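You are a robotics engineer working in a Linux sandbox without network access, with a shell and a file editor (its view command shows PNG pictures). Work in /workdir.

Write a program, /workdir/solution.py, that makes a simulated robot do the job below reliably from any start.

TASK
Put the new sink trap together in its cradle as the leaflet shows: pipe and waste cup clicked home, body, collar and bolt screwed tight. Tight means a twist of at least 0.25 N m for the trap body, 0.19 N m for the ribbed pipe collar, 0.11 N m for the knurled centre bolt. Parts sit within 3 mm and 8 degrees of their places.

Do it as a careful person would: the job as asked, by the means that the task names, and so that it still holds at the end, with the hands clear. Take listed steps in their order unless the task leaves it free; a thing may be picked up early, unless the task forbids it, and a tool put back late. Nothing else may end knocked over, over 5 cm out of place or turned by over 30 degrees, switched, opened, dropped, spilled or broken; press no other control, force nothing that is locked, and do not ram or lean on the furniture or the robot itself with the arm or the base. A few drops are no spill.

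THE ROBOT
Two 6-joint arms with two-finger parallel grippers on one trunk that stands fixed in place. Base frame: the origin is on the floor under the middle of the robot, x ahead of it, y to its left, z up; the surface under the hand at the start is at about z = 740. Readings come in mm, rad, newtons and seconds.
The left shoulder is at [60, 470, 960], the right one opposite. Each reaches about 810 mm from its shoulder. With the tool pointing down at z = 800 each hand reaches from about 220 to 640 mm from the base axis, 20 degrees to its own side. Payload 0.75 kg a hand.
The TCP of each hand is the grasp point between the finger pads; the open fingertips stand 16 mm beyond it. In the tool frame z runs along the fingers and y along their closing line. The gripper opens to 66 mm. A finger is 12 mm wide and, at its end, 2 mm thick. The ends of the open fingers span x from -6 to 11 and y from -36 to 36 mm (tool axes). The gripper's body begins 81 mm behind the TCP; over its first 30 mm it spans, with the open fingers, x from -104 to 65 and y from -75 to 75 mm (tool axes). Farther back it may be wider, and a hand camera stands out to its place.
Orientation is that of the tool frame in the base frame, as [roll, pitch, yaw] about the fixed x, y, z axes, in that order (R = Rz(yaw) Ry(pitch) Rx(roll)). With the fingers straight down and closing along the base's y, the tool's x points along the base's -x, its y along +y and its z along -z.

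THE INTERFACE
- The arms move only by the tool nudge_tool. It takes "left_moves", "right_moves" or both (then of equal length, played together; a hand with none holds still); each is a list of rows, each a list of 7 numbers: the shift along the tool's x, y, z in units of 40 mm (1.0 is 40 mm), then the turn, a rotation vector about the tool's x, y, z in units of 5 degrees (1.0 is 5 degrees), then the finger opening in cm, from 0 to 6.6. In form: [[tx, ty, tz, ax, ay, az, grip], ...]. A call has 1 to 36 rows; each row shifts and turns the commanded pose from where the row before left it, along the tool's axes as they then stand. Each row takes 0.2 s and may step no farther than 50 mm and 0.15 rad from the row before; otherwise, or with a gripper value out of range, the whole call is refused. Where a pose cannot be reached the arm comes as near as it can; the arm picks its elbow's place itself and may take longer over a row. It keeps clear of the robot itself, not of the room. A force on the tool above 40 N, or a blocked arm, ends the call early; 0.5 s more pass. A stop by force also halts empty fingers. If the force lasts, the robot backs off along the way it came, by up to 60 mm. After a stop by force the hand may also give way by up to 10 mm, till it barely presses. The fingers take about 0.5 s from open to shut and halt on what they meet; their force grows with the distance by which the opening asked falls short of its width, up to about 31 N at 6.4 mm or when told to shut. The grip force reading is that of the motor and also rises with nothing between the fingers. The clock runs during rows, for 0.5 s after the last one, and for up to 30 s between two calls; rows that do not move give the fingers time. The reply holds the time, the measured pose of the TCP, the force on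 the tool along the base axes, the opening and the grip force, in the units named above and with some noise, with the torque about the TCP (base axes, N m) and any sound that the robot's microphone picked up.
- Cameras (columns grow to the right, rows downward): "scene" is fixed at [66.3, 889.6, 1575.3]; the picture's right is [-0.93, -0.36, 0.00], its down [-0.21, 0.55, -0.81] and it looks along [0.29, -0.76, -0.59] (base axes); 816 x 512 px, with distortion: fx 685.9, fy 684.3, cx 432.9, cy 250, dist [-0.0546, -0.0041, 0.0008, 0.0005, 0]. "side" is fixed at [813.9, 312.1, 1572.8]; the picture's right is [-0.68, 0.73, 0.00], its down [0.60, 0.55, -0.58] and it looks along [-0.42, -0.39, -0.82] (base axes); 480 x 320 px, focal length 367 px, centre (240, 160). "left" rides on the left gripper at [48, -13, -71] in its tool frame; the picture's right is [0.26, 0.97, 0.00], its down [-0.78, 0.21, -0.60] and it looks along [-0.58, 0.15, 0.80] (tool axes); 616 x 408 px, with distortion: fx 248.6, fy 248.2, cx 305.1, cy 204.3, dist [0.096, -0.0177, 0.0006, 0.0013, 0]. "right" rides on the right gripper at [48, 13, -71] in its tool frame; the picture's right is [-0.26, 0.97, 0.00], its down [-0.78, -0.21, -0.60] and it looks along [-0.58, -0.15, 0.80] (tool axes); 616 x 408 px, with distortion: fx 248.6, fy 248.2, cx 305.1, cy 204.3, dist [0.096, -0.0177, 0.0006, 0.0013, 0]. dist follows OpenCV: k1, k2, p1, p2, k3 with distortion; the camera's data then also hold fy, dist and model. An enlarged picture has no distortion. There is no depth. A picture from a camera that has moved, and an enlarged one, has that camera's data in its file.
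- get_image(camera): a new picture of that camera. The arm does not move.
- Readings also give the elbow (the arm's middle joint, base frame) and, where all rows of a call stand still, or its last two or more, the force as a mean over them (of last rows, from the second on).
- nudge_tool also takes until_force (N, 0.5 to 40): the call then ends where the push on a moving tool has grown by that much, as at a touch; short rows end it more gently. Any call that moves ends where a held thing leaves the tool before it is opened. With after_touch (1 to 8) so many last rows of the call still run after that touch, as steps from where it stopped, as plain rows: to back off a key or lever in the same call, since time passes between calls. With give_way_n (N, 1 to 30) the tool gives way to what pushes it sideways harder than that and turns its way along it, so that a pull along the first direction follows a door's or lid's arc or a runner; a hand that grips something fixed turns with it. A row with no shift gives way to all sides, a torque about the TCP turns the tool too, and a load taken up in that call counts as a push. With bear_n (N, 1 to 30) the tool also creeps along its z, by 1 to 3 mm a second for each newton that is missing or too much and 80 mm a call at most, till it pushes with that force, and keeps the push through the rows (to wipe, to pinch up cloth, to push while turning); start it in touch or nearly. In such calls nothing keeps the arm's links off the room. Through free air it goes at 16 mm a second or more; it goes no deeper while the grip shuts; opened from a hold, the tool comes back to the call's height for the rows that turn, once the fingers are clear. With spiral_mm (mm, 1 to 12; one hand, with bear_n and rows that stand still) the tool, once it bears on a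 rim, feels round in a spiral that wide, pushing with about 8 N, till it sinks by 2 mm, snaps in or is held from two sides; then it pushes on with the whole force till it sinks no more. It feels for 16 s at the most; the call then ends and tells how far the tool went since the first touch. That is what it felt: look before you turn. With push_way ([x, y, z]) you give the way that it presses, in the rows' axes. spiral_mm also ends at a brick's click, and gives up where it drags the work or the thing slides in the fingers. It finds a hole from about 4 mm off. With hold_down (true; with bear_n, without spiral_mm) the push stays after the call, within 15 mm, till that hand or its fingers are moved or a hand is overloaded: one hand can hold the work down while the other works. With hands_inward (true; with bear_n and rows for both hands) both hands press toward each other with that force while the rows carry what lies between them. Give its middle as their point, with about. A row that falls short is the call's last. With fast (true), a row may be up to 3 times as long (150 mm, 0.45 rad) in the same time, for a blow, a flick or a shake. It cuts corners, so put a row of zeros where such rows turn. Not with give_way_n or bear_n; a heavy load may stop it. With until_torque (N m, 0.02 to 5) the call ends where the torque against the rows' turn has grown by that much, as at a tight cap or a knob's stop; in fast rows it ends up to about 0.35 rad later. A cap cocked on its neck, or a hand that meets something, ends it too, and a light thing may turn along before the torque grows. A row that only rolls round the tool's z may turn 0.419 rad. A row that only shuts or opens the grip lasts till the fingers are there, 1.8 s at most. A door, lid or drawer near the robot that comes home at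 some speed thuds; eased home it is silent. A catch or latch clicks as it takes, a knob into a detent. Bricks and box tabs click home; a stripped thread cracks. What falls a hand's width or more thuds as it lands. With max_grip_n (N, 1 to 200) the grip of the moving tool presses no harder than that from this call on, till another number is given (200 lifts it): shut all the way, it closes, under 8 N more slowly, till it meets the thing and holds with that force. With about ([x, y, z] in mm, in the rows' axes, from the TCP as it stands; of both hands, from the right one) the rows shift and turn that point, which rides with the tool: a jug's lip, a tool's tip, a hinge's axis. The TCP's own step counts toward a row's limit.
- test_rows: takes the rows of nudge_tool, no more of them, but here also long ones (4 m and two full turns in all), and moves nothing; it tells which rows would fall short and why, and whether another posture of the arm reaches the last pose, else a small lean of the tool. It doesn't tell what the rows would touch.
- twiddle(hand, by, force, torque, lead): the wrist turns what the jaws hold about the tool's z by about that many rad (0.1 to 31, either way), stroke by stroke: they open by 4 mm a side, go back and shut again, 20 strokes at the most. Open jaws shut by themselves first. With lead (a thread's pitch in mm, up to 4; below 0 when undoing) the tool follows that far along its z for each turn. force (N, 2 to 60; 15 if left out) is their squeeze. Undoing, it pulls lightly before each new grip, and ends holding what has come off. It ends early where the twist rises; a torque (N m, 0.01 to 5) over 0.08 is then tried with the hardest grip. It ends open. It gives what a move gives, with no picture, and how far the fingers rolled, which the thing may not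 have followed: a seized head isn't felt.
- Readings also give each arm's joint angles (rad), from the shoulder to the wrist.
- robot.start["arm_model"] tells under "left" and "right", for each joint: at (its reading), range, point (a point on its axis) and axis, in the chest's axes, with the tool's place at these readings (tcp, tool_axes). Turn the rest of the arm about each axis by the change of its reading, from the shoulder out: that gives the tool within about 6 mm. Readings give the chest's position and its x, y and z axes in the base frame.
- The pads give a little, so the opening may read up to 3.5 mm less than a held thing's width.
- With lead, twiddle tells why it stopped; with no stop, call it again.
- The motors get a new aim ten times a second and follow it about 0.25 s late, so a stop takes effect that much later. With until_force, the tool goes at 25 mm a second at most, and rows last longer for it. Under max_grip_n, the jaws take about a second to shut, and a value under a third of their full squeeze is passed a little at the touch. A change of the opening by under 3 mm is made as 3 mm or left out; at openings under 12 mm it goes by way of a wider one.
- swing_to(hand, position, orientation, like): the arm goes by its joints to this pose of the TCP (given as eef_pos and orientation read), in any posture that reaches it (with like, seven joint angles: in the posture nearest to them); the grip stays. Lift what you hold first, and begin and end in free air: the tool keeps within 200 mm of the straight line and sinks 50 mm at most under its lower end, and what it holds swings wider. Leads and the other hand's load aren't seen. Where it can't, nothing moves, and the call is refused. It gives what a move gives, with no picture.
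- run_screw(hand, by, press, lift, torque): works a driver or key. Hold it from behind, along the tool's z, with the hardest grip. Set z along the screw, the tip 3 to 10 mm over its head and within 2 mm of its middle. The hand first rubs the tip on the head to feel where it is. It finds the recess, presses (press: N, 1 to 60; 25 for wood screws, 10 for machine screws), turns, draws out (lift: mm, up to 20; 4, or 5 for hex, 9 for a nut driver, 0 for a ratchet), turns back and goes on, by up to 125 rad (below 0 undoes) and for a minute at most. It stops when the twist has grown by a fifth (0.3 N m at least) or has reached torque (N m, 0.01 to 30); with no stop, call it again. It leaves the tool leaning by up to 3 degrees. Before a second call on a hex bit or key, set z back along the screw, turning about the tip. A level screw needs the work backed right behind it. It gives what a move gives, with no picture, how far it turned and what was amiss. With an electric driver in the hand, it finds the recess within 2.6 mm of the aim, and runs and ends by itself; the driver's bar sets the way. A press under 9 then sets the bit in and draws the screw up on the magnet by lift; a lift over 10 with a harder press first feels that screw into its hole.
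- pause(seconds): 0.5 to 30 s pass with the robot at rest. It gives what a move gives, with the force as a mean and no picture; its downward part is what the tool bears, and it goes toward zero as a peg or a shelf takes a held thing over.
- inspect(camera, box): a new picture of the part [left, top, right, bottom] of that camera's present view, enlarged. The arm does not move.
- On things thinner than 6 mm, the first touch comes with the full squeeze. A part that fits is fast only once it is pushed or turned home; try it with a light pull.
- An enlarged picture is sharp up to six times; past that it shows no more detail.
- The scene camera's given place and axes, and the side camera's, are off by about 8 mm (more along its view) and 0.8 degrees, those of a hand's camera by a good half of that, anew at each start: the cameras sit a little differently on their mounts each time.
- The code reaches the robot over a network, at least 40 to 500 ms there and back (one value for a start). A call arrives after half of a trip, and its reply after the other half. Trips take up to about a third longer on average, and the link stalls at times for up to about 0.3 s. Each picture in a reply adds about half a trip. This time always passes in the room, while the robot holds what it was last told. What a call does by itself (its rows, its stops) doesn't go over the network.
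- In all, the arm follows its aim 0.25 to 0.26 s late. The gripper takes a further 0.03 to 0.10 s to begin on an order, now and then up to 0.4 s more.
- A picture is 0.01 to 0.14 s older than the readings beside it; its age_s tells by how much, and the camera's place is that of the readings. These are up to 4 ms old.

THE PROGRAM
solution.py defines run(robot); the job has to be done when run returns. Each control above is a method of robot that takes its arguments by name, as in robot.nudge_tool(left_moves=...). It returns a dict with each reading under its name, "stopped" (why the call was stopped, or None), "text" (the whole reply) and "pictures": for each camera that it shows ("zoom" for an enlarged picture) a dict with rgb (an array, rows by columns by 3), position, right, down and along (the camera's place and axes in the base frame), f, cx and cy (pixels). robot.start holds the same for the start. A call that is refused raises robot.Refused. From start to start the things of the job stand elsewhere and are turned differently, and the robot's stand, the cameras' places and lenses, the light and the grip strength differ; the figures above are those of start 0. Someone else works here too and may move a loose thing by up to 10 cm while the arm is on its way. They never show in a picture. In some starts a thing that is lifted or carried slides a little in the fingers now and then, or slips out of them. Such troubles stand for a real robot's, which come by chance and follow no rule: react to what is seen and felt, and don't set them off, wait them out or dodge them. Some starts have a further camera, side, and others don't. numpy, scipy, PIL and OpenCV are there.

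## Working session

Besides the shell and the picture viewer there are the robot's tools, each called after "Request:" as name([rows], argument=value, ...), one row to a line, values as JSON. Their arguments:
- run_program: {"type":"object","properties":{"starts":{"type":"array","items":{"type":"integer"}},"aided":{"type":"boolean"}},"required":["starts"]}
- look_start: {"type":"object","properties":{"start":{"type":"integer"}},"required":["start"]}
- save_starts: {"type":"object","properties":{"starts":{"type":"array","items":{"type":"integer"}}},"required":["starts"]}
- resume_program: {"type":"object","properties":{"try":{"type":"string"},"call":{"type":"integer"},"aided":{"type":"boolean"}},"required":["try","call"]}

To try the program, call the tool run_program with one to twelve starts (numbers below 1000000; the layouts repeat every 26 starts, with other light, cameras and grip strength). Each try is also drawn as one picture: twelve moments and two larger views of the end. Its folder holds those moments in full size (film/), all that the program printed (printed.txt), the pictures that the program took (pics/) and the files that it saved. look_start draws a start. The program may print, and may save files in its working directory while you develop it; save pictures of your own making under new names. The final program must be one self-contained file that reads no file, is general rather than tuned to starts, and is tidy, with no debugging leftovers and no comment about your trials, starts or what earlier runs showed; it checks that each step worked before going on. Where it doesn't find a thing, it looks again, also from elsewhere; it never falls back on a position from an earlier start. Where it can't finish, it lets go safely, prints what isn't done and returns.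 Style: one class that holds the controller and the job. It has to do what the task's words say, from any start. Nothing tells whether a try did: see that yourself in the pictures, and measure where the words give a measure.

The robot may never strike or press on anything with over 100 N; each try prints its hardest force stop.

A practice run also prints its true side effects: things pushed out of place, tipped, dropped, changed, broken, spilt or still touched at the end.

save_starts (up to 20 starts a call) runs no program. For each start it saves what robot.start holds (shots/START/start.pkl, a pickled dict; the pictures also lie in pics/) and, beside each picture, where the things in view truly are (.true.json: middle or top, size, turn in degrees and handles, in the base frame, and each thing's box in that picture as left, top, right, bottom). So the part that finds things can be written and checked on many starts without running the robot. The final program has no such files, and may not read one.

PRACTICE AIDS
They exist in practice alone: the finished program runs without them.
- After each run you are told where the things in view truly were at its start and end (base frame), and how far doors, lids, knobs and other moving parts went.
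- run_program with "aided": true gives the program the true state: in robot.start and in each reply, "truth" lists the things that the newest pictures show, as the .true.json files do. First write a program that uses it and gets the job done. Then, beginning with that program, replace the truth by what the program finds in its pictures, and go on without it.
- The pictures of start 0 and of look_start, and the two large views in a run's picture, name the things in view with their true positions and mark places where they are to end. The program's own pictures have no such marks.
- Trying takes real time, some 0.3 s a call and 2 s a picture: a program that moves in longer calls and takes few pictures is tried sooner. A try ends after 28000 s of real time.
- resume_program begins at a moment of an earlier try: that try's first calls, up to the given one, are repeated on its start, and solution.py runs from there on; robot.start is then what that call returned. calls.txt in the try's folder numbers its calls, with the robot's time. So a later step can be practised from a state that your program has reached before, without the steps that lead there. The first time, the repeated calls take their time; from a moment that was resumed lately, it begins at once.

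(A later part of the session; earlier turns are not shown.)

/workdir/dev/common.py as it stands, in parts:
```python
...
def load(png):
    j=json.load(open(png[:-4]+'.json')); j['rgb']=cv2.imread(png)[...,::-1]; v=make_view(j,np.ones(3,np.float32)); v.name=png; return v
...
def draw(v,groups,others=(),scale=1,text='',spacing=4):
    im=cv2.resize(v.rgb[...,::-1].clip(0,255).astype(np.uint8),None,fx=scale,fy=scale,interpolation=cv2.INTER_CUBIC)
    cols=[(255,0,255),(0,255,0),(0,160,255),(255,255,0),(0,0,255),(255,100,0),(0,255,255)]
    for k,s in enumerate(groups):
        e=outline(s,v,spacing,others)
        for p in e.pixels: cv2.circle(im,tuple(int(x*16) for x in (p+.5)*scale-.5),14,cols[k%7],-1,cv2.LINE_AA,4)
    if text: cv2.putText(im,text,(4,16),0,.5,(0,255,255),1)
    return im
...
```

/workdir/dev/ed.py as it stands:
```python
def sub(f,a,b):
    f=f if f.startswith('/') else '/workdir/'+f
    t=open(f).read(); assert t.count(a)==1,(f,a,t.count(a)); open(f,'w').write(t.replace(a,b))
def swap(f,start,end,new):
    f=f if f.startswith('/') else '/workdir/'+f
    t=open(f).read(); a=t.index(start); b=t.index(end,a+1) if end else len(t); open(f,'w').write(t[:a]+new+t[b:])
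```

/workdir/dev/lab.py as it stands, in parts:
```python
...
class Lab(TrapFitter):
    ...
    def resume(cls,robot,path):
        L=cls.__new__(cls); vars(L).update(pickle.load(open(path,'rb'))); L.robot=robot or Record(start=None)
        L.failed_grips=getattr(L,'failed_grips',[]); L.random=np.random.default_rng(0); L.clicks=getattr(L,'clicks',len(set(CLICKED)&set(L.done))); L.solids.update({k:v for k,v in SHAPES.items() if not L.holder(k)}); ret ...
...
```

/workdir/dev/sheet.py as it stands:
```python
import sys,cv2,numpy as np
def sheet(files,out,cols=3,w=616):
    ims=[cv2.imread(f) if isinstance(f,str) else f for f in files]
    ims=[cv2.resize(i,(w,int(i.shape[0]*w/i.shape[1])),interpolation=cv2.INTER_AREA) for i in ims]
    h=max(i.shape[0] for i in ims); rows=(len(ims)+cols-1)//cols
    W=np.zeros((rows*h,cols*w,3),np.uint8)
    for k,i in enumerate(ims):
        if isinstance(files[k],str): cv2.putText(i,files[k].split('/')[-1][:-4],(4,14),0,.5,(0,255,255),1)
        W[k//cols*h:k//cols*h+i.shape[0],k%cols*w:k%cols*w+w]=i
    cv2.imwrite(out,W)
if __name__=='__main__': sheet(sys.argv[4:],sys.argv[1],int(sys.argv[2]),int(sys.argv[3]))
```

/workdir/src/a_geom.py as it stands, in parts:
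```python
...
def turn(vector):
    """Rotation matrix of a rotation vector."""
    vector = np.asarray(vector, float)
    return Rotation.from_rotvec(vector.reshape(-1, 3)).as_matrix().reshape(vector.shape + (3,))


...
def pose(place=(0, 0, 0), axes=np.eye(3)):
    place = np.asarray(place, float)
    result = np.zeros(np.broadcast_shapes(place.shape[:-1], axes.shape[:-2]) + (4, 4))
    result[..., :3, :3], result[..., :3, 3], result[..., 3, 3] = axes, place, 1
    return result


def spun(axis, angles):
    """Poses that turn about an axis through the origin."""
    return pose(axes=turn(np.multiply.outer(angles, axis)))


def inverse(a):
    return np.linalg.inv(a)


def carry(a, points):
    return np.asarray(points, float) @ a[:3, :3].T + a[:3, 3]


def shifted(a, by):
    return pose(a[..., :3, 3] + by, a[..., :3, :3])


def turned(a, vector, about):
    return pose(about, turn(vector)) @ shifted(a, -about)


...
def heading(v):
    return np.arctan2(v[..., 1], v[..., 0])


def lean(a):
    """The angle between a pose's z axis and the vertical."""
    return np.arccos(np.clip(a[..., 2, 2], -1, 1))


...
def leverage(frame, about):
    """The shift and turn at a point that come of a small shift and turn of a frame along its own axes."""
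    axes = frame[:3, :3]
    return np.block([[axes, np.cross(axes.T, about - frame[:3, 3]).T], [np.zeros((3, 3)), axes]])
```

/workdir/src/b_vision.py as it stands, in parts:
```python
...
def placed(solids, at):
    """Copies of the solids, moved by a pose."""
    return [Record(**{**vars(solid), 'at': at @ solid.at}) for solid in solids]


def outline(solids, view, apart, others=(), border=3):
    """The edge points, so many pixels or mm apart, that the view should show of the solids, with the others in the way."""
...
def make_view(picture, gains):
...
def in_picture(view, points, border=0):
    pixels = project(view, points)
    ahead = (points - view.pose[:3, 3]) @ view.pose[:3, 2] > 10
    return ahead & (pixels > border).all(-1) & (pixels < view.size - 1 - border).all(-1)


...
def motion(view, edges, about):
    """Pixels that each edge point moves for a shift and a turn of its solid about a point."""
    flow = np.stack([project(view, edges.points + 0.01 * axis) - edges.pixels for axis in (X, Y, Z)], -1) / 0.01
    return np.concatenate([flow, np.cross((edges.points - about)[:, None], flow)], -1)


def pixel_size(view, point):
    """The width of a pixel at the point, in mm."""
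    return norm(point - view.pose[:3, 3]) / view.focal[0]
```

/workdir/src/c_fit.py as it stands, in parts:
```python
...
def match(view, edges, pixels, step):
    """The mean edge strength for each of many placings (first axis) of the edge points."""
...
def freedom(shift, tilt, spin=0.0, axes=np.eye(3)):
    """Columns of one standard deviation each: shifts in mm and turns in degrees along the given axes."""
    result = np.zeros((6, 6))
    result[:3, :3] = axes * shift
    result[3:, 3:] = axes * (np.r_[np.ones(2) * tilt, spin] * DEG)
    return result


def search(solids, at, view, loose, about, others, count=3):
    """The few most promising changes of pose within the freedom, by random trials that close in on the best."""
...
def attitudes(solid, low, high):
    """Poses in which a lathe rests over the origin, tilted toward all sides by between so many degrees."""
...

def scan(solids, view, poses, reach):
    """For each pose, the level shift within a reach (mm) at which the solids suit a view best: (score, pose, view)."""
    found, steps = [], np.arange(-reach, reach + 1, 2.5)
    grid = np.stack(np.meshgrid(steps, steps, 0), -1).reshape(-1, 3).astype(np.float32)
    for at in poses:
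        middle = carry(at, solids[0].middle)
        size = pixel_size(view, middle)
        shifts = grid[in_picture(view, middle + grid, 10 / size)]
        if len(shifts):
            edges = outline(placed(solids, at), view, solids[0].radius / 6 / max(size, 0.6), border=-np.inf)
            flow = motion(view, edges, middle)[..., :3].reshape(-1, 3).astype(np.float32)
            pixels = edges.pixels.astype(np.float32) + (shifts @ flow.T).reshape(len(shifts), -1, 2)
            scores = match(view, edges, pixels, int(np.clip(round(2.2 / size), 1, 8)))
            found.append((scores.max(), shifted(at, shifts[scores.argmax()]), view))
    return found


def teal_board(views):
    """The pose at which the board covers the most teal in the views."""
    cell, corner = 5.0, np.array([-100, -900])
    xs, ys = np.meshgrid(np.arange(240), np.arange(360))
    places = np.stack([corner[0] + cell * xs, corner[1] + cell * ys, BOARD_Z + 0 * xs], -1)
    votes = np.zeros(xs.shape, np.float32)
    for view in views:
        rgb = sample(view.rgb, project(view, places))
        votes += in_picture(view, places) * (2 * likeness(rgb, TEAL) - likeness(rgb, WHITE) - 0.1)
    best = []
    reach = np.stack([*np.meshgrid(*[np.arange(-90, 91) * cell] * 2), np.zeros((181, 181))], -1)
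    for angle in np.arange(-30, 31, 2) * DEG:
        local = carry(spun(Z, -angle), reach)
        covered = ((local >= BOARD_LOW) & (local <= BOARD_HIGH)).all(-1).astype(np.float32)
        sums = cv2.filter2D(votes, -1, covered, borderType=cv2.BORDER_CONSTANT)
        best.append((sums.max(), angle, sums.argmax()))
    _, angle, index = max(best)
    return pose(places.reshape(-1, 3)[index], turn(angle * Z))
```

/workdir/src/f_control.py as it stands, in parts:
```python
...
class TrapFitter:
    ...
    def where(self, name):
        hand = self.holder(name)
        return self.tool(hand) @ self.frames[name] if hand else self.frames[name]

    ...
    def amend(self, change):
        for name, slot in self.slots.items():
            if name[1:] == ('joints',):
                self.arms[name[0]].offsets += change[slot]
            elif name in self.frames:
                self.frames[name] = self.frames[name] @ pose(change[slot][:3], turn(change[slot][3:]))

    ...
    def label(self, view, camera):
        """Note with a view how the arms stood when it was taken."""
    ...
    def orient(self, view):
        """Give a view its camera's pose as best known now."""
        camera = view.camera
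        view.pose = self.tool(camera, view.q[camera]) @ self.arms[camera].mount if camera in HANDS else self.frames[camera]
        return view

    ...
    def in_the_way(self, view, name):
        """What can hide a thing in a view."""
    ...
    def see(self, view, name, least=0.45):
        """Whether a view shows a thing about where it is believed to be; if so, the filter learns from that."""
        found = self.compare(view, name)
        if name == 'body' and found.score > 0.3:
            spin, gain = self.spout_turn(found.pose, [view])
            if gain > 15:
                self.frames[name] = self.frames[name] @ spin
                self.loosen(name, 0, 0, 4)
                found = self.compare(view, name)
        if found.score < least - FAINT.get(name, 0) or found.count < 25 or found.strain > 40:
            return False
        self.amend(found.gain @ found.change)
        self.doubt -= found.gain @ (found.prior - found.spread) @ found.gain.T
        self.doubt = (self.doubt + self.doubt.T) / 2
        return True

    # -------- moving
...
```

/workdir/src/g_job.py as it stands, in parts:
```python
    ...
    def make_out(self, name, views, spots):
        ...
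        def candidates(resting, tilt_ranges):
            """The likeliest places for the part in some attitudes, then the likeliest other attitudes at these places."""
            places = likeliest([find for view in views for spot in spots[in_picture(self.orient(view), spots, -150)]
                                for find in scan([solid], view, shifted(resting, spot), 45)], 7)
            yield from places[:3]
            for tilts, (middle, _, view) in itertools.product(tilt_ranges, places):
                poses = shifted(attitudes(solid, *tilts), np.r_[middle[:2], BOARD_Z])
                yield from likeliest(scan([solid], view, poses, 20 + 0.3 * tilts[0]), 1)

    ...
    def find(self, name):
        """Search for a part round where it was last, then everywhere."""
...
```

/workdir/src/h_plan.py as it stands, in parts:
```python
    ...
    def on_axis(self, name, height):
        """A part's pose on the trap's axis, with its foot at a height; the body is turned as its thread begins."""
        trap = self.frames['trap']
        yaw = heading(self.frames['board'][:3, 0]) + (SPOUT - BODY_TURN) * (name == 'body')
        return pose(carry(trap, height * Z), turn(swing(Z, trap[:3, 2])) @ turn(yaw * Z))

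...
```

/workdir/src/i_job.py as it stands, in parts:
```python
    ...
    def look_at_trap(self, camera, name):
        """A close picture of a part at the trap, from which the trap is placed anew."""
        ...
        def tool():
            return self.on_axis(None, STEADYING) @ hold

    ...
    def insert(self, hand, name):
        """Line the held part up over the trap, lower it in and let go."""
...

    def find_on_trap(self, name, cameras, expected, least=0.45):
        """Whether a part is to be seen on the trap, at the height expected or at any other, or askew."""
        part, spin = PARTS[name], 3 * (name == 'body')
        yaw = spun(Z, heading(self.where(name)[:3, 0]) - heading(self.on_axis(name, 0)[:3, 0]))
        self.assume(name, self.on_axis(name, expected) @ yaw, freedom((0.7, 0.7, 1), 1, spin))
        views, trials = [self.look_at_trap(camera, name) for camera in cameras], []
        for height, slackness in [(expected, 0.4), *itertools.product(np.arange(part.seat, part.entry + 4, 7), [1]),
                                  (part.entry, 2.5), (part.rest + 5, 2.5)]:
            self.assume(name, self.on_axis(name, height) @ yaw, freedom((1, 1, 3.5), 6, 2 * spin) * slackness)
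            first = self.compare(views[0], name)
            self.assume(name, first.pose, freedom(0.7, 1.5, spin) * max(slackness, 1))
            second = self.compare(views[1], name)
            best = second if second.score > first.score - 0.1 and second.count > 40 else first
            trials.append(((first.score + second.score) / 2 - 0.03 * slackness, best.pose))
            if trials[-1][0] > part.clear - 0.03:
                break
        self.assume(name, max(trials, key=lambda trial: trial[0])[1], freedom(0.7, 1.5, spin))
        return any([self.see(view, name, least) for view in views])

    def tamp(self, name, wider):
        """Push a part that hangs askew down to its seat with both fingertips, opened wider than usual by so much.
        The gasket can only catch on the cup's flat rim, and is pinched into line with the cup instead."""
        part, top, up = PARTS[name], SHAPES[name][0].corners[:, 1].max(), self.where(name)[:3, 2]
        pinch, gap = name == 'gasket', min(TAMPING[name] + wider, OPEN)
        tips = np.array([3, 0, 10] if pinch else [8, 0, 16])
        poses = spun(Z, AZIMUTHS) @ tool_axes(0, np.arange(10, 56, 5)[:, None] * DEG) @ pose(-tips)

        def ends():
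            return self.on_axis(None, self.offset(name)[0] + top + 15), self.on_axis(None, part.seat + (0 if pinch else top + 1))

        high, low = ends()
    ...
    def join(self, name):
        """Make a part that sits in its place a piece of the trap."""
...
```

Request:
run_program(starts=[132,137,139,142,149,154])

```text
start 132: the program ran to its end; ended at 1411 s after 884 calls; force stops 0; side effects: none; picture: runs/071_start132/film.png
truly, at the start (base frame, mm): red bowl seal middle [400.0, 135.0, 761.0], turned -90.0 degrees; blue pipe washer middle [535.0, 155.0, 762.0], turned -90.0 degrees; black waste gasket middle [395.0, -180.0, 761.0], turned -90.0 degrees; waste flange middle [308.0, -271.0, 755.0], turned 29.0 degrees; domed stopper middle [577.0, -217.0, 761.0], turned 103.0 degrees; trap body middle [385.0, 298.0, 790.0], turned 50.0 degrees; tail pipe middle [527.0, 92.0, 797.0], turned 9.0 degrees; ribbed pipe collar middle [509.0, -93.0, 761.0], turned 180.0 degrees; waste cup middle [326.0, -70.0, 773.0], turned 12.0 degrees; knurled centre bolt middle [608.0, -62.0, 770.0], turned -16.0 degrees; teal trap board middle [480.0, -5.0, 755.0], turned -90.0 degrees; trap bowl middle [525.0, -5.0, 778.0], turned -90.0 degrees
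truly, at the end (base frame, mm): red bowl seal middle [525.0, -4.0, 792.0], turned -20.0 degrees; blue pipe washer middle [525.0, -5.0, 877.0], turned -129.0 degrees; black waste gasket middle [525.0, -5.0, 948.0], turned -159.0 degrees; waste flange middle [525.0, -5.0, 945.0], turned -97.0 degrees; domed stopper middle [525.0, -5.0, 966.0], turned 81.0 degrees; trap body middle [525.0, -19.0, 834.0], turned -91.0 degrees; tail pipe middle [525.0, -4.0, 872.0], turned 8.0 degrees; ribbed pipe collar middle [525.0, -4.0, 874.0], turned 159.0 degrees; waste cup middle [525.0, -4.0, 925.0], turned 59.0 degrees; knurled centre bolt middle [525.0, -4.0, 947.0], turned -39.0 degrees
10 done;  cpu 150

start 137: the program ran to its end; ended at 1880 s after 972 calls; force stops 0; side effects: none; picture: runs/071_start137/film.png
truly, at the start (base frame, mm): red bowl seal middle [350.0, 35.0, 761.0], turned -90.0 degrees; blue pipe washer middle [485.0, 55.0, 762.0], turned -90.0 degrees; black waste gasket middle [345.0, -280.0, 761.0], turned -90.0 degrees; waste flange middle [361.0, -469.0, 756.0], turned 27.0 degrees; domed stopper middle [544.0, -417.0, 761.0], turned 113.0 degrees; trap body middle [293.0, 162.0, 790.0], turned -122.0 degrees; tail pipe middle [546.0, 242.0, 797.0], turned -178.0 degrees; ribbed pipe collar middle [384.0, -96.0, 761.0], turned -16.0 degrees; waste cup middle [467.0, -225.0, 773.0], turned 115.0 degrees; knurled centre bolt middle [551.0, -103.0, 770.0], turned 51.0 degrees; trap bowl middle [475.0, -105.0, 778.0], turned -90.0 degrees; teal trap board middle [430.0, -105.0, 755.0], turned -90.0 degrees
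truly, at the end (base frame, mm): red bowl seal middle [475.0, -105.0, 792.0], turned -132.0 degrees; blue pipe washer middle [474.0, -105.0, 877.0], turned -81.0 degrees; black waste gasket middle [475.0, -106.0, 948.0], turned -179.0 degrees; waste flange middle [473.0, -105.0, 945.0], turned 116.0 degrees; domed stopper middle [474.0, -105.0, 966.0], turned 148.0 degrees; trap body middle [475.0, -119.0, 834.0], turned -88.0 degrees; tail pipe middle [474.0, -105.0, 872.0], turned -157.0 degrees; ribbed pipe collar middle [474.0, -105.0, 874.0], turned -7.0 degrees; waste cup middle [474.0, -105.0, 925.0], turned 92.0 degrees; knurled centre bolt middle [474.0, -105.0, 947.0], turned -50.0 degrees; teal trap board middle [430.0, -105.0, 755.0], turned -90.0 degrees; trap bowl middle [474.0, -105.0, 778.0], turned -89.0 degrees
10 done;  cpu 147

start 139: the program ran to its end; ended at 1396 s after 908 calls; force stops 0; side effects: none; picture: runs/071_start139/film.png
truly, at the start (base frame, mm): red bowl seal middle [400.0, 135.0, 761.0], turned -90.0 degrees; blue pipe washer middle [535.0, 155.0, 762.0], turned -90.0 degrees; black waste gasket middle [395.0, -180.0, 761.0], turned -90.0 degrees; waste flange middle [516.0, -369.0, 756.0], turned 72.0 degrees; domed stopper middle [597.0, -120.0, 761.0], turned -91.0 degrees; trap body middle [346.0, 309.0, 790.0], turned 147.0 degrees; tail pipe middle [526.0, 90.0, 797.0], turned -165.0 degrees; ribbed pipe collar middle [310.0, 78.0, 760.0], turned -66.0 degrees; waste cup middle [375.0, -46.0, 773.0], turned 135.0 degrees; knurled centre bolt middle [636.0, 70.0, 770.0], turned 166.0 degrees; trap bowl middle [525.0, -5.0, 778.0], turned -90.0 degrees; teal trap board middle [480.0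, -5.0, 755.0], turned -90.0 degrees
truly, at the end (base frame, mm): red bowl seal middle [525.0, -5.0, 792.0], turned -29.0 degrees; blue pipe washer middle [525.0, -5.0, 877.0], turned -135.0 degrees; black waste gasket middle [525.0, -3.0, 948.0], turned -149.0 degrees; waste flange middle [524.0, -4.0, 945.0], turned -175.0 degrees; domed stopper middle [526.0, -4.0, 966.0], turned -105.0 degrees; trap body middle [524.0, -19.0, 834.0], turned -92.0 degrees; tail pipe middle [525.0, -4.0, 872.0], turned 155.0 degrees; ribbed pipe collar middle [525.0, -4.0, 874.0], turned 46.0 degrees; waste cup middle [525.0, -4.0, 925.0], turned 163.0 degrees; knurled centre bolt middle [525.0, -4.0, 947.0], turned 142.0 degrees
10 done; Setback: the cup is not where it was. cpu 148

start 142: the program ran to its end; ended at 1987 s after 1096 calls; force stops 0; side effects: none; picture: runs/071_start142/film.png
truly, at the start (base frame, mm): red bowl seal middle [400.0, 235.0, 761.0], turned -90.0 degrees; blue pipe washer middle [535.0, 255.0, 762.0], turned -90.0 degrees; black waste gasket middle [395.0, -80.0, 761.0], turned -90.0 degrees; waste flange middle [448.0, -241.0, 757.0], turned 159.0 degrees; domed stopper middle [536.0, -105.0, 761.0], turned 113.0 degrees; trap body middle [377.0, 125.0, 790.0], turned 24.0 degrees; tail pipe middle [626.0, 109.0, 797.0], turned -86.0 degrees; ribbed pipe collar middle [308.0, 327.0, 760.0], turned -10.0 degrees; waste cup middle [316.0, -53.0, 773.0], turned -70.0 degrees; knurled centre bolt middle [623.0, 208.0, 770.0], turned -83.0 degrees; teal trap board middle [480.0, 95.0, 755.0], turned -90.0 degrees; trap bowl middle [525.0, 95.0, 778.0], turned -90.0 degrees
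truly, at the end (base frame, mm): red bowl seal middle [525.0, 95.0, 792.0], turned -47.0 degrees; blue pipe washer middle [525.0, 95.0, 877.0], turned -124.0 degrees; black waste gasket middle [525.0, 95.0, 948.0], turned -63.0 degrees; waste flange middle [525.0, 96.0, 945.0], turned 88.0 degrees; domed stopper middle [516.0, 95.0, 970.0], turned 163.0 degrees; trap body middle [525.0, 81.0, 834.0], turned -92.0 degrees; tail pipe middle [525.0, 96.0, 872.0], turned -89.0 degrees; ribbed pipe collar middle [525.0, 96.0, 874.0], turned -134.0 degrees; waste cup middle [525.0, 96.0, 925.0], turned -61.0 degrees; knurled centre bolt middle [525.0, 96.0, 947.0], turned -137.0 degrees
9 done; Setback: the arm was stopped on its way. Setback: the stopper did not come up. Setback: the stopper did not come up. Setback: the stopper is not on its way to its seat. Setback: there is no way to take the stopper. Giving up: the stopper could not be dealt with. cpu 208

start 149: the program ran to its end; ended at 1723 s after 1077 calls; force stops 0; side effects: none; picture: runs/071_start149/film.png
truly, at the start (base frame, mm): red bowl seal middle [400.0, 235.0, 761.0], turned -90.0 degrees; blue pipe washer middle [535.0, 255.0, 762.0], turned -90.0 degrees; black waste gasket middle [395.0, -80.0, 761.0], turned -90.0 degrees; waste flange middle [403.0, -216.0, 757.0], turned -170.0 degrees; domed stopper middle [622.0, -101.0, 761.0], turned -76.0 degrees; trap body middle [336.0, 340.0, 790.0], turned -1.0 degrees; tail pipe middle [586.0, 130.0, 797.0], turned 6.0 degrees; ribbed pipe collar middle [426.0, 78.0, 761.0], turned -117.0 degrees; waste cup middle [520.0, -234.0, 773.0], turned 167.0 degrees; knurled centre bolt middle [576.0, 45.0, 770.0], turned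 98.0 degrees; trap bowl middle [525.0, 95.0, 778.0], turned -90.0 degrees; teal trap board middle [480.0, 95.0, 755.0], turned -90.0 degrees
truly, at the end (base frame, mm): red bowl seal middle [525.0, 95.0, 792.0], turned -46.0 degrees; blue pipe washer middle [525.0, 96.0, 877.0], turned -115.0 degrees; black waste gasket middle [525.0, 95.0, 948.0], turned -73.0 degrees; waste flange middle [525.0, 95.0, 945.0], turned 107.0 degrees; domed stopper middle [524.0, 96.0, 966.0], turned -90.0 degrees; trap body middle [525.0, 81.0, 834.0], turned -91.0 degrees; tail pipe middle [525.0, 96.0, 872.0], turned -17.0 degrees; ribbed pipe collar middle [525.0, 96.0, 874.0], turned -104.0 degrees; waste cup middle [525.0, 96.0, 925.0], turned 108.0 degrees; knurled centre bolt middle [525.0, 96.0, 947.0], turned 36.0 degrees
10 done;  cpu 178

start 154: the program ran to its end; ended at 1618 s after 1011 calls; force stops 0; side effects: none; picture: runs/071_start154/film.png
truly, at the start (base frame, mm): red bowl seal middle [400.0, 35.0, 761.0], turned -90.0 degrees; blue pipe washer middle [535.0, 55.0, 762.0], turned -90.0 degrees; black waste gasket middle [395.0, -280.0, 761.0], turned -90.0 degrees; waste flange middle [509.0, -224.0, 757.0], turned 48.0 degrees; domed stopper middle [626.0, -240.0, 761.0], turned 52.0 degrees; trap body middle [424.0, 235.0, 790.0], turned -112.0 degrees; tail pipe middle [538.0, 236.0, 797.0], turned -173.0 degrees; ribbed pipe collar middle [304.0, 15.0, 759.0], turned 149.0 degrees; waste cup middle [425.0, -72.0, 773.0], turned -165.0 degrees; knurled centre bolt middle [605.0, -147.0, 770.0], turned 163.0 degrees; trap bowl middle [525.0, -105.0, 778.0], turned -90.0 degrees; teal trap board middle [480.0, -105.0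, 755.0], turned -90.0 degrees
truly, at the end (base frame, mm): red bowl seal middle [525.0, -105.0, 792.0], turned -144.0 degrees; blue pipe washer middle [524.0, -105.0, 877.0], turned -127.0 degrees; black waste gasket middle [525.0, -105.0, 948.0], turned -167.0 degrees; waste flange middle [524.0, -105.0, 945.0], turned 2.0 degrees; domed stopper middle [524.0, -106.0, 966.0], turned 70.0 degrees; trap body middle [524.0, -120.0, 834.0], turned -91.0 degrees; tail pipe middle [525.0, -105.0, 872.0], turned -142.0 degrees; ribbed pipe collar middle [525.0, -105.0, 874.0], turned 147.0 degrees; waste cup middle [525.0, -105.0, 925.0], turned -167.0 degrees; knurled centre bolt middle [525.0, -105.0, 947.0], turned 80.0 degrees
10 done; Setback: the arm was stopped on its way. Setback: the arm was stopped on its way. Setback: the arm was stopped on its way. Setback: the stopper has left the hand. Setback: the stopper has left the hand. cpu 166
```

```bash
cd /workdir; sed -n '/===== stopper/,$p' runs/071_start142/log.txt | cut -c1-150 | grep -v "see trap\|settle\|=====" | tail -n +5; echo; grep -A200 -m1 "^Setback: the stopper" runs/071_start154/log.txt | cut -c1-130 | grep -v "see trap\|settle\|=====" | head -24
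```

```text
 937  1678   ! stopped in row 5 (right hand): the held thing left the tool; the commanded pose is now the measured one
 938  1678   MISS stopper right 0.18 n123 st1.4 at [  12.9 -201.    29.4] tilt [-0.9 -0.5]  #273
Setback: the stopper did not come up.
 941  1684 RECOVER stopper
 943  1690   see stopper right 0.85 n160 st0.3 at [  14.7 -203.    -1.6] tilt [0.1 0.1]  #274
 943  1690 recognise stopper True 0.84@(14,-203)T0 1
 943  1690 plan stopper (False,) {} right 4.5 t55
 945  1697   see stopper right 0.71 n209 st3.6 at [  15.3 -203.    -1.1] tilt [-0.7  0. ]  #275
 947  1700   see stopper right 0.47 n209 st1.6 at [  15.3 -203.    -1.1] tilt [-0.6  0. ]  #276
 949  1704   shut right stopper gap 52.7 gf 29 F [-3.0, -3.9, 1.9] Tz 0.01 tcp [  11.2 -200.1   22.7]
 951  1706   MISS stopper right 0.23 n202 st2.3 at [  16.4 -203.4   26.3] tilt [-0.6  0.3]  #277
Setback: the stopper did not come up.
 951  1706 RECOVER stopper
 952  1706   MISS stopper right 0.24 n203 st1.0 at [  16.4 -203.4   26.3] tilt [-0.6  0.3]  #278
 953  1706   see stopper right 0.31 n189 st4.3 at [  19.  -207.3   19. ] tilt [  6. -10.]  #279
 957  1729   see stopper right 0.38 n192 st0.7 at [ -0.9   1.  240.5] tilt [0.1 0.5]  #281
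 958  1729   MISS stopper left 0.16 n123 st1.4 at [ -0.9   1.1 240.5] tilt [0.1 0.5]  #283
 960  1733   MISS stopper left 0.20 n125 st0.5 at [  0.4  -2.5 225.2] tilt [-0.2  0.3]  #285
 961  1733   see stopper right 0.35 n191 st0.2 at [  0.2  -2.6 225.5] tilt [-0.1  0.3]  #287
 969  1744   lower gate 6.0: 2.1/14.7 1.2/13.9 0.1/14.9 0.4/12.4 0.9/9.2 0.6/7.9 1.0/6.3 0.3/7.2 -> 0.1/6.6 F [2.3, 4.2, -0.2] gap 52.7
 970  1744   MISS stopper left 0.23 n131 st4.3 at [  0.5  -0.4 217.4] tilt [-0.9 -1.2]  #289
 971  1744   see stopper right 0.36 n192 st0.2 at [  0.6  -0.3 217.3] tilt [-0.8 -1.5]  #291
 973  1748   see stopper right 0.40 n189 st0.9 at [  1.2   0.8 223.9] tilt [-1.7 -0.6]  #293
 974  1748   MISS stopper left 0.23 n125 st2.0 at [  1.1   0.8 223.9] tilt [-1.7 -0.6]  #295
 976  1752   MISS stopper left 0.19 n129 st6.0 at [  0.6  -1.1 219.6] tilt [-0.1  0.1]  #297
 977  1752   see stopper right 0.37 n189 st0.3 at [  0.8  -1.1 219.7] tilt [0.1 0. ]  #299
 988  1766   lower gate 6.0: 0.7/8.9 0.4/8.5 0.5/8.9 0.5/6.1 1.5/5.1 0.9/4.6 1.0/4.7 0.8/4.6 1.1/4.1 1.2/4.5 0.5/2.9 -> 0.7/-0.7 F [3.2, 4.0, 2.0] gap
 989  1766   MISS stopper left 0.12 n126 st2.3 at [ -0.2  -1.9 210.1] tilt [0.2 0.4]  #301
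 990  1766   see stopper right 0.37 n188 st0.2 at [ -0.2  -1.8 210.3] tilt [-0.3  0.9]  #303
 995  1774   lower gate 99.0: 0.7/2.3 0.4/2.0 0.4/2.0 0.7/1.8 1.1/1.9 -> 0.9/2.0 F [2.4, 3.8, 4.3] gap 52.7
 995  1774   open right stopper at [  1.   -1.1 210.1] gap 52.7 gf 29 F [2.4, 3.8, 4.3] Tz 0.02 tcp [-14.3  -2.7 237.6]
1000  1779   MISS trap right 0.34 n186 st1.5 at [ 0.3 -0.2  0.1] tilt [ 0.  -0.1] yaw 0.7 #305
1000  1779   MISS trap right 0.34 n186 st0.4 at [ 0.3 -0.2  0.1] tilt [ 0.  -0.1] yaw 0.7 #306
1000  1779   see stopper left 0.38 n127 st0.0 at [  0.1   0.3 189.7] tilt [-3.9  4. ]  #307
1000  1779   MISS stopper right 0.17 n142 st0.7 at [  0.1   0.3 189.7] tilt [-3.9  4. ]  #308
Setback: the stopper is not on its way to its seat.
1000  1779 RECOVER stopper
1004  1789   MISS trap right 0.45 n368 st2.2 at [ 0.3 -0.1  0. ] tilt [-0.  -0.1] yaw 0.7 #310
1004  1789   MISS trap right 0.45 n368 st2.6 at [ 0.3 -0.1  0. ] tilt [-0.  -0.1] yaw 0.7 #311
1004  1789   MISS stopper left 0.36 n110 st6.0 at [  1.8  -4.5 184.1] tilt [-3.8 -2.4]  #312
1004  1789   see stopper right 0.52 n123 st0.1 at [  1.9  -4.4 184. ] tilt [-3.8 -2.4]  #313
1004  1789 plan stopper (False,) {} NONE
Setback: there is no way to take the stopper.
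1004  1789 RECOVER stopper
1008  1796   MISS stopper left 0.36 n119 st5.7 at [ -0.4  -5.2 185.8] tilt [-3.3 -3. ]  #316
1008  1796   MISS stopper right 0.46 n158 st0.5 at [ -0.4  -5.2 185.8] tilt [-3.3 -3. ]  #317
1010  1804 recognise stopper False 0.00@(105,-103)T0 0.00@(68,-45)T0 0.15@(32,-75)T0 0.10@(112,-125)T0 0.00@(63,-57)T0 0.00@(55,-57)T0 24
1012  1814   see board left 0.98 n188 st2.1 at [524.8 101.9 750. ] tilt [0. 0.] yaw 0.4 #318
1015  1818   see board left 0.93 n170 st4.7 at [524.7 100.9 750. ] tilt [0. 0.] yaw 0.4 #319
1017  1822   see board left 0.96 n241 st0.3 at [524.7 100.7 750. ] tilt [0. 0.] yaw 0.4 #320
1019  1826   see board left 0.89 n172 st0.2 at [524.7 100.8 750. ] tilt [0. 0.] yaw 0.5 #321
1022  1829   see board left 0.91 n105 st0.6 at [524.8 100.7 750. ] tilt [0. 0.] yaw 0.4 #322
1024  1833   see board left 0.90 n165 st0.0 at [524.7 100.7 750. ] tilt [0. 0.] yaw 0.4 #323
1026  1837   see board right 0.96 n131 st1.5 at [524.1 100.5 750. ] tilt [0. 0.] yaw 0.4 #324
1029  1840   see board right 0.88 n217 st1.8 at [524.1 100.4 750. ] tilt [0. 0.] yaw 0.4 #325
1031  1844   see board right 0.89 n264 st0.3 at [524.1 100.4 750. ] tilt [0. 0.] yaw 0.4 #326
1033  1848   see board right 0.91 n188 st1.8 at [524.4 100.8 750. ] tilt [0. 0.] yaw 0.4 #327
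1036  1851   see board right 0.93 n83 st0.4 at [524.4 100.8 750. ] tilt [0. 0.] yaw 0.4 #328
1038  1855   see board right 0.93 n220 st0.4 at [524.4 100.9 750. ] tilt [0. 0.] yaw 0.4 #329
1038  1855 recognise stopper False 0.27@(-188,-342)T0 0.10@(-155,-135)T0 0.01@(-202,87)T0 0.28@(-188,-342)T0 0.09@(-151,-129)T0 0.02@(-200,88)T0 23
1040  1870   see board left 0.99 n227 st2.2 at [524.4 100.6 750. ] tilt [0. 0.] yaw 0.5 #330
1043  1873   see board left 0.96 n173 st1.4 at [524.5 100.6 750. ] tilt [0. 0.] yaw 0.5 #331
1045  1877   see board left 0.97 n215 st0.1 at [524.5 100.6 750. ] tilt [0. 0.] yaw 0.5 #332
1047  1881   see board left 0.90 n185 st0.5 at [524.5 100.5 750. ] tilt [0. 0.] yaw 0.5 #333
1050  1884   see board left 0.93 n128 st1.7 at [524.6 100.5 750. ] tilt [0. 0.] yaw 0.5 #334
1052  1888   see board left 0.90 n170 st5.7 at [524.7 100.6 750. ] tilt [0. 0.] yaw 0.4 #335
1054  1892   see board right 0.98 n158 st0.2 at [524.7 100.6 750. ] tilt [0. 0.] yaw 0.4 #336
1057  1895   see board right 0.89 n221 st1.9 at [524.6 100.7 750. ] tilt [0. 0.] yaw 0.4 #337
1059  1899   see board right 0.94 n236 st0.1 at [524.6 100.7 750. ] tilt [0. 0.] yaw 0.4 #338
1061  1903   see board right 0.94 n195 st3.2 at [524.8 100.9 750. ] tilt [0. 0.] yaw 0.4 #339
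1064  1907   see board right 0.93 n101 st1.9 at [524.8 100.9 750. ] tilt [0. 0.] yaw 0.5 #340
1066  1910   see board right 0.94 n245 st0.7 at [524.7 101.  750. ] tilt [0. 0.] yaw 0.4 #341
1066  1910 recognise stopper False 0.01@(60,19)T0 0.22@(-191,-348)T0 0.05@(115,202)T0 0.13@(58,20)T23 0.20@(-194,-348)T0 0.08@(121,200)T0 24
1068  1927   see board left 0.97 n177 st0.9 at [524.7 101.1 750. ] tilt [0. 0.] yaw 0.4 #342
1071  1930   see board left 0.93 n169 st0.9 at [524.6 101.1 750. ] tilt [0. 0.] yaw 0.4 #343
1073  1934   see board left 0.82 n237 st1.7 at [524.6 101.  750. ] tilt [0. 0.] yaw 0.4 #344
1075  1938   see board left 0.81 n168 st0.1 at [524.6 101.  750. ] tilt [0. 0.] yaw 0.4 #345
1078  1942   see board left 0.89 n96 st0.4 at [524.6 101.  750. ] tilt [0. 0.] yaw 0.4 #346
1080  1945   see board left 0.90 n166 st0.9 at [524.6 101.  750. ] tilt [0. 0.] yaw 0.4 #347
1082  1950   see board right 0.97 n133 st0.7 at [524.6 101.  750. ] tilt [0. 0.] yaw 0.4 #348
1085  1954   see board right 0.87 n213 st1.1 at [524.7 101.  750. ] tilt [0. 0.] yaw 0.4 #349
1087  1957   see board right 0.89 n263 st0.1 at [524.7 101.  750. ] tilt [0. 0.] yaw 0.4 #350
1089  1961   see board right 0.76 n188 st3.0 at [524.6 100.9 750. ] tilt [0. 0.] yaw 0.4 #351
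1092  1965   see board right 0.93 n96 st0.1 at [524.6 100.9 750. ] tilt [0. 0.] yaw 0.4 #352
1094  1968   see board right 0.92 n208 st0.2 at [524.6 101.  750. ] tilt [0. 0.] yaw 0.4 #353
1094  1968 recognise stopper False 0.01@(-205,92)T0 0.09@(38,67)T0 0.20@(-118,122)T25 0.01@(-202,95)T0 0.01@(32,76)T0 0.19@(-119,116)T27 24
Giving up: the stopper could not be dealt with.
Not done: stopper.

Setback: the stopper has left the hand.
 980  1572 RECOVER stopper
 981  1572   MISS stopper right 0.25 n148 st9.1 at [ -1.5   1.2 238.9] tilt [-0.2  0.3]  #282
 982  1572   see stopper right 0.31 n150 st4.3 at [  1.8   5.7 242.2] tilt [-14.7 -13.3]  #283
 984  1581   see board right 0.87 n33 st0.3 at [ 527.1 -109.   750. ] tilt [0. 0.] yaw -0.4 #284
 985  1581   MISS stopper right 0.23 n149 st0.2 at [-136.8  -46.6   33.6] tilt [ 1.  19.6]  #285
Setback: the stopper has left the hand.
 985  1581 RECOVER stopper
 986  1581   MISS stopper right 0.24 n146 st0.6 at [-136.8  -46.6   33.6] tilt [ 1.  19.6]  #286
 987  1581   see stopper right 0.37 n151 st9.9 at [-136.7  -56.8   26.8] tilt [ 2.4 37.4]  #287
 990  1589   see stopper right 0.55 n150 st3.4 at [ -2.1  -2.1 239.9] tilt [-3.8 -1.4]  #289
 991  1589   MISS stopper left 0.28 n188 st1.9 at [ -2.1  -2.2 239.9] tilt [-3.8 -1.4]  #291
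 993  1592   see stopper left 0.32 n188 st1.8 at [ -2.   -0.6 225.7] tilt [0.1 0.6]  #293
1002  1601   lower gate 6.0: 1.6/14.8 0.8/12.1 1.1/12.0 1.7/10.7 0.8/6.4 1.0/5.2 0.5/4.2 0.7/3.6 0.2/2.1 -> 0.2/-0.4 F [2.3, 2.2, 
1003  1601   see stopper left 0.48 n183 st2.3 at [ -1.8   0.  210.6] tilt [1.6 1.7]  #295
1004  1602   lower gate 99.0: 0.8/2.3 -> 1.4/-0.2 F [-0.2, -0.3, 0.1] gap 51.8
1004  1602   open right stopper at [ -2.3  -0.4 208.1] gap 51.8 gf 33 F [-0.2, -0.3, 0.1] Tz 0.04 tcp [ -0.9   0.5 238.1]
1009  1606   see stopper left 0.38 n221 st1.7 at [ -0.9  -0.4 204.6] tilt [-0.1 -1.8]  #298
1009  1606   see stopper right 0.56 n175 st3.2 at [ -0.9  -0.4 204.7] tilt [ 0.1 -1.2]  #299
1009  1606 join stopper [204.41   0.91   0.02]
The trap is put together.
```

```bash
cd /workdir && R=runs/071_start142; python dev/sheet.py /tmp/s.jpg 3 500 $R/dbg_276.jpg $R/dbg_277.jpg $R/dbg_281.jpg $R/dbg_285.jpg $R/dbg_301.jpg $R/dbg_307.jpg runs/071_start154/dbg_282.jpg runs/071_start154/dbg_287.jpg runs/071_start154/dbg_291.jpg; grep -B6 -m1 "^Setback: the stopper" runs/071_start154/log.txt | cut -c1-130
```

```text
 976  1563   see stopper right 0.58 n149 st1.1 at [ 103.5 -137.    30.5] tilt [-0.4  0.3]  #276
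 979  1572   MISS trap right 0.42 n429 st1.4 at [-0.6 -0.1  0.3] tilt [-0.2  0.2] yaw -0.3 #277
 979  1572   MISS trap right 0.42 n429 st0.9 at [-0.6 -0.1  0.3] tilt [-0.2  0.2] yaw -0.3 #278
 979  1572   MISS stopper right 0.29 n156 st2.2 at [ -1.5   1.3 238.9] tilt [-0.2  0.3]  #279
 980  1572   see trap left 0.71 n639 st1.4 at [-0.6 -0.1  0.3] tilt [-0.2  0.2] yaw -0.3 #280
 980  1572   MISS stopper left 0.18 n127 st5.8 at [ -1.5   1.2 238.9] tilt [-0.2  0.3]  #281
Setback: the stopper has left the hand.
```

View /tmp/s.jpg

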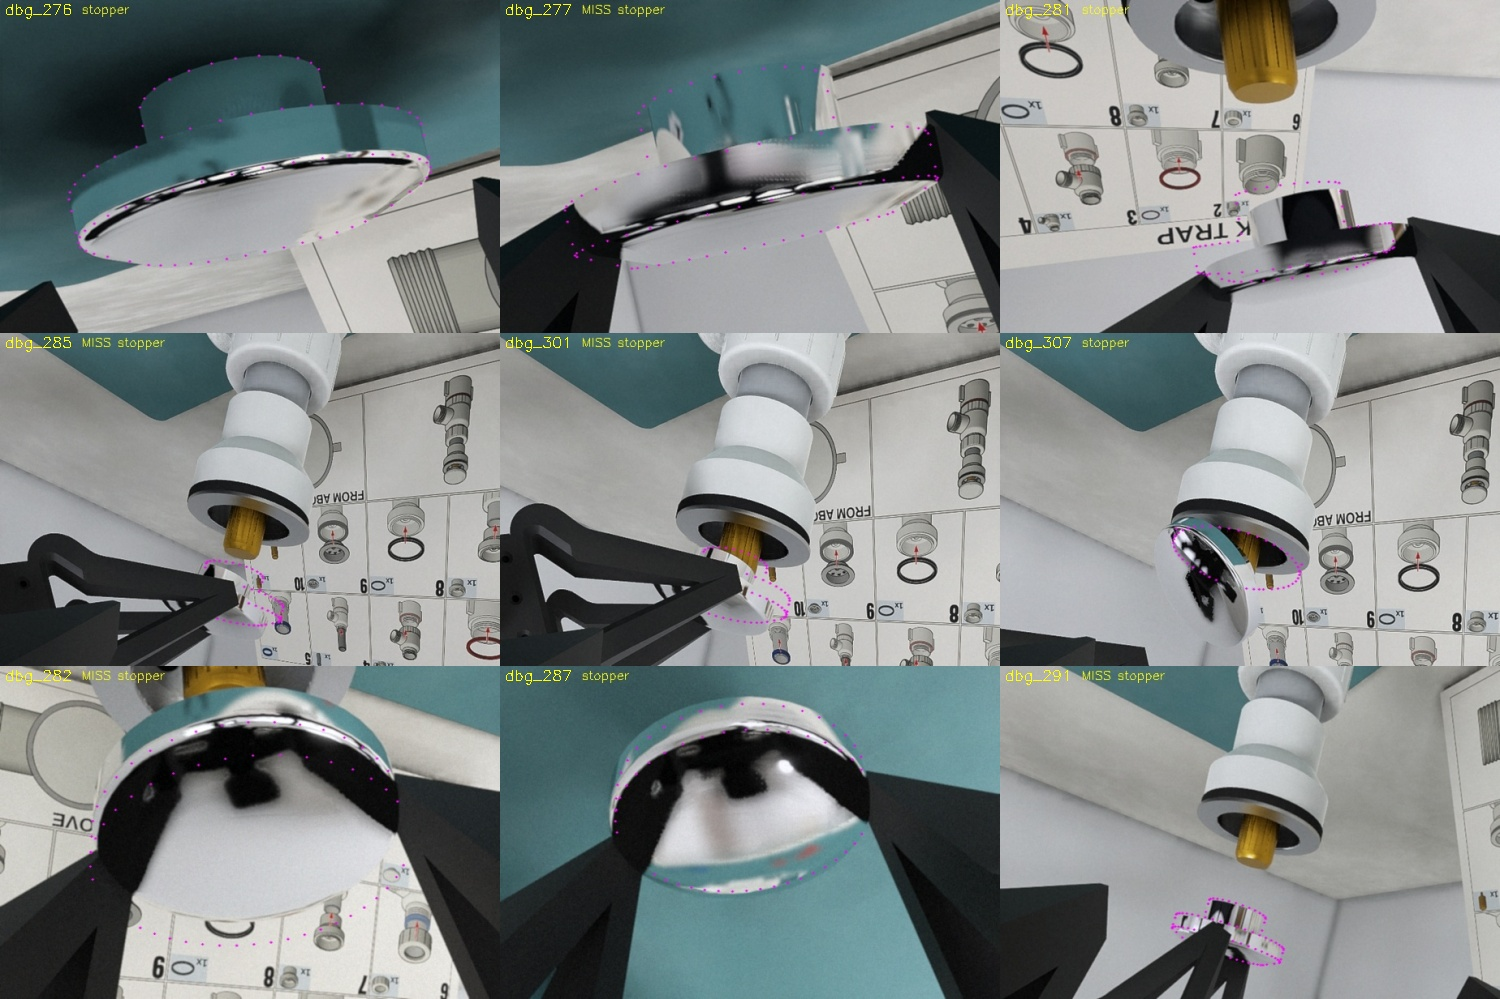

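```bash
cd /workdir && cp -r src /tmp/src_before_pivot && cat > /tmp/e.py <<'E'
import sys; sys.path.insert(0,'dev')
from ed import *
G='src/g_job.py'; I='src/i_job.py'; F='src/f_control.py'; C='src/c_fit.py'
sub(F,'''        self.amend(found.gain @ found.change)
        self.doubt -= found.gain @ (found.prior - found.spread) @ found.gain.T
        self.doubt = (self.doubt + self.doubt.T) / 2
        return True
''','''        self.learn(found, found.gain)
        return True

    def learn(self, found, gain):
        self.amend(gain @ found.change)
        self.doubt -= gain @ (found.prior - found.spread) @ gain.T
        self.doubt = (self.doubt + self.doubt.T) / 2

    def best_guess(self, name, views, guesses, enough):
        """Fit a part to the views from one guess (pose, freedom, handicap) after another till one rates high enough,
        and take it to be where the best of them puts it."""
        own, best = np.zeros((len(self.doubt), 1)), Record(score=-np.inf)
        own[self.slots[name]] = 1
        for at, loose, handicap in guesses:
            self.assume(name, at, loose)
            scores = []
            for view in views:
                found = self.compare(view, name)
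                if found.count >= 25:
                    scores.append(found.score - 0.002 * found.strain)
                    if found.score > 0.25:
                        self.learn(found, found.gain * own)
            trial = Record(score=np.mean(scores or [0]) - handicap, pose=self.frames[name])
            best = max(best, trial, key=lambda trial: trial.score)
            if best.score > enough:
                break
        self.assume(name, best.pose, freedom(0.7, 1.5, 3 * (name == 'body')))
        return best.score
''')
swap(C,"def scan(solids, view, poses, reach):","def teal_board(",'''def scan(solids, views, poses, reach):
    """For each pose, the level shift within a reach (mm) at which the solids suit the views best: (score, pose, view)."""
    found, steps = [], np.arange(-reach, reach + 1, 2.5)
    grid = np.stack(np.meshgrid(steps, steps, 0), -1).reshape(-1, 3).astype(np.float32)
    for at in poses:
        middle, scores = carry(at, solids[0].middle), 0
        shifts = grid[in_picture(views[0], middle + grid, 10 / pixel_size(views[0], middle))]
        if len(shifts):
            for view in views:
                size = pixel_size(view, middle)
                edges = outline(placed(solids, at), view, solids[0].radius / 6 / max(size, 0.6), border=-np.inf)
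                flow = motion(view, edges, middle)[..., :3].reshape(-1, 3).astype(np.float32)
                pixels = edges.pixels.astype(np.float32) + (shifts @ flow.T).reshape(len(shifts), -1, 2)
                scores += match(view, edges, pixels, int(np.clip(round(2.2 / size), 1, 8)))
            found.append((scores.max(), shifted(at, shifts[scores.argmax()]), views[0]))
    return found


''')
sub(G,"scan([solid], view, shifted(resting, spot), 45)","scan([solid], [view], shifted(resting, spot), 45)")
sub(G,"scan([solid], view, poses, 20","scan([solid], [view], poses, 20")
swap(I,"    def find_on_trap(","    def tamp(",'''    def find_on_trap(self, name, cameras, expected, least=0.45):
        """Whether a part is to be seen on the trap, at the height expected or at any other, or askew."""
        part, spin = PARTS[name], 3 * (name == 'body')
        yaw = spun(Z, heading(self.where(name)[:3, 0]) - heading(self.on_axis(name, 0)[:3, 0]))
        self.assume(name, self.on_axis(name, expected) @ yaw, freedom((0.7, 0.7, 1), 1, spin))
        views = [self.look_at_trap(camera, name) for camera in cameras]

        def guesses():
            loose = freedom((1, 1, 3.5), 6, 2 * spin)
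            yield self.on_axis(name, expected) @ yaw, 0.4 * loose, 0.01
            for height in np.arange(part.seat, part.entry + 4, 7):
                yield self.on_axis(name, height) @ yaw, loose, 0.03
            askew = [self.on_axis(None, height) @ attitudes(SHAPES[name][0], 12, 58)
                     for height in np.arange(part.entry, part.seat - 14, -3.5)[:9]]
            for _, at, _ in sorted(scan(SHAPES[name][:1], views, np.concatenate(askew), 20), key=lambda find: -find[0])[:6]:
                yield at, freedom(2, 6), 0.05

        self.best_guess(name, views, guesses(), part.clear - 0.03)
        return any([self.see(view, name, least) for view in views])

    def check_held(self, name, views):
        """Whether the views show a held part, where it was between the fingers or slid or pivoted from there."""
        held, pads = self.frames[name], np.array([3, 0, PARTS[name].depth - 2])
        slack_ = inverse(leverage(held, pads)) @ np.diag((4, 0.7, 4, 2 * DEG, 6 * DEG, 3 * DEG))
        guesses = [(held, freedom(1, 3, 2 * (name == 'body')), 0)]
        guesses += [(turned(held, angle * DEG * Y, pads), slack_, 0.04) for angle in (0, 12, -12, 24, -24, 36, -36, 48, -48)]
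        self.best_guess(name, views, guesses, PARTS[name].clear - 0.1)
        return any([self.see(view, name) for view in views])

''')
E
python /tmp/e.py; cat > /tmp/t.py <<'E'
import sys; sys.path.insert(0,'/workdir/dev')
from t_body import *
import re
def view(L,run,n,cam):
    f=glob.glob(f'/workdir/runs/{run}/pics/{n:03d}_*.png')[0]; j=json.load(open(f[:-4]+'.json')); j['rgb']=cv2.imread(f)[...,::-1]
    return L.label(make_view(j,L.gains[cam]),cam)
class T(Lab):
    def log(self,*a): pass
    def assume(self,name,*a):
        if getattr(self,'cur',None): self.rows.append('/'.join(self.cur[:-1])+'@'+self.cur[-1])
        self.cur=[]; super().assume(name,*a)
    def compare(self,v,name):
        f=super().compare(v,name)
        if name==self.nm: self.cur=self.cur[:-1]+['%d'%(100*f.score),'%d'%(lean(f.pose)/DEG)]
        return f
ims=[]
for name in ('stopper',):
  for r in sorted(glob.glob('/workdir/runs/07[01]_*')+glob.glob('/workdir/runs/068_*')):
    run=os.path.basename(r); lines=open(r+'/log.txt').read().split('===== '+name,1)[1].split('\n')
    rows=[l.split() for l in lines if re.search('(see|MISS) '+name,l)]
    P=[(int(w[0]),w[4],np.array(re.findall(r'-?\d+\.\d*',' '.join(w[9:])),float)) for w in rows]
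    k=[i for i,p in enumerate(P) if p[2][2]>PARTS[name].entry+15][0]
    L=T.resume(None,sorted(glob.glob(r+f'/at_*_{name}.pkl'))[0]); L.pictures=False; L.nm=name; L.rows=[]
    hand=P[k][1]; V=[view(L,run,P[k+i][0],P[k+i][1]) for i in (0,1)]
    for h,v in zip((hand,OTHER[hand]),V): L.arms[h].q=v.q[h]
    L.arms[hand].gap=PARTS[name].width-2
    for v in V: v.q={h:a.q for h,a in L.arms.items()}; v.gaps={h:a.gap for h,a in L.arms.items()}
    p=P[k][2]; at=pose(carry(L.frames['board'],p[:3]),turn(np.array([-p[4],p[3],0])*DEG))
    L.arms[hand].held=name; L.assume(name,inverse(L.tool(hand))@at,freedom(1,3))
    for v in V: L.see(v,'trap')
    L.rows=[]; L.cur=None; ok=L.check_held(name,V); print(run[9:],ok,'T%d'%(lean(L.where(name))/DEG),' '.join(L.rows))
    if run[9:] in('142','154','143'):
        for v in V: ims.append('/tmp/c%d.jpg'%len(ims)); cv2.imwrite(ims[-1],draw(L.orient(v),[placed(SHAPES[name],L.where(name))],L.in_the_way(v,name),spacing=7))
E
python /tmp/t.py 2>&1 | tail -20
```

```text
Traceback (most recent call last):
  File "/tmp/t.py", line 24, in <module>
    hand=P[k][1]; V=[view(L,run,P[k+i][0],P[k+i][1]) for i in (0,1)]
                     ~~~~^^^^^^^^^^^^^^^^^^^^^^^^^^^
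  File "/tmp/t.py", line 5, in view
    f=glob.glob(f'/workdir/runs/{run}/pics/{n:03d}_*.png')[0]; j=json.load(open(f[:-4]+'.json')); j['rgb']=cv2.imread(f)[...,::-1]
      ~~~~~~~~~~~~~~~~~~~~~~~~~~~~~~~~~~~~~~~~~~~~~~~~~~~~^^^
IndexError: list index out of range
```

```bash
cd /workdir && for r in runs/068_start130 runs/071_start142 runs/071_start154; do ls $r/pics/*.png | wc -l; ls $r/pics | grep png | sort -n | tail -4 | tr '\n' ' '; echo; done; ls runs/071_start142/pics | grep png | sort -n | awk -F_ '$1>930 && $1<1010' | tr '\n' ' '; df -h /workdir | tail -1
```

```text
162
1003_zoom.png 1019_zoom.png 1025_zoom.png 1026_zoom.png 
227
1151_zoom.png 1153_zoom.png 1154_right.png 1156_zoom.png 
170
1053_zoom.png 1063_zoom.png 1068_zoom.png 1069_zoom.png 
961_zoom.png 962_zoom.png 986_zoom.png 987_zoom.png 989_zoom.png 991_zoom.png 997_zoom.png 1002_zoom.png 1004_zoom.png 1006_zoom.png /dev/vda        252G   13G   69G  16% /
```

```bash
cd /workdir && sed -n '955,959p' runs/071_start142/calls.txt | cut -c1-140; python -c "
import json; j=json.load(open('runs/071_start142/pics/1002_zoom.json')); print({k:j[k] for k in j if k not in('right','down','along')})"; grep -c "inspect\|get_image" runs/071_start142/calls.txt
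```

```text
955 1723.7 s nudge_tool
956 1729.0 s nudge_tool
957 1729.4 s inspect
958 1730.3 s inspect
959 1733.0 s nudge_tool
{'position': [404.9, -227.9, 1148.4], 'f': 634.1, 'cx': 241.6, 'cy': 499.0, 'age_s': 0.043}
223
```

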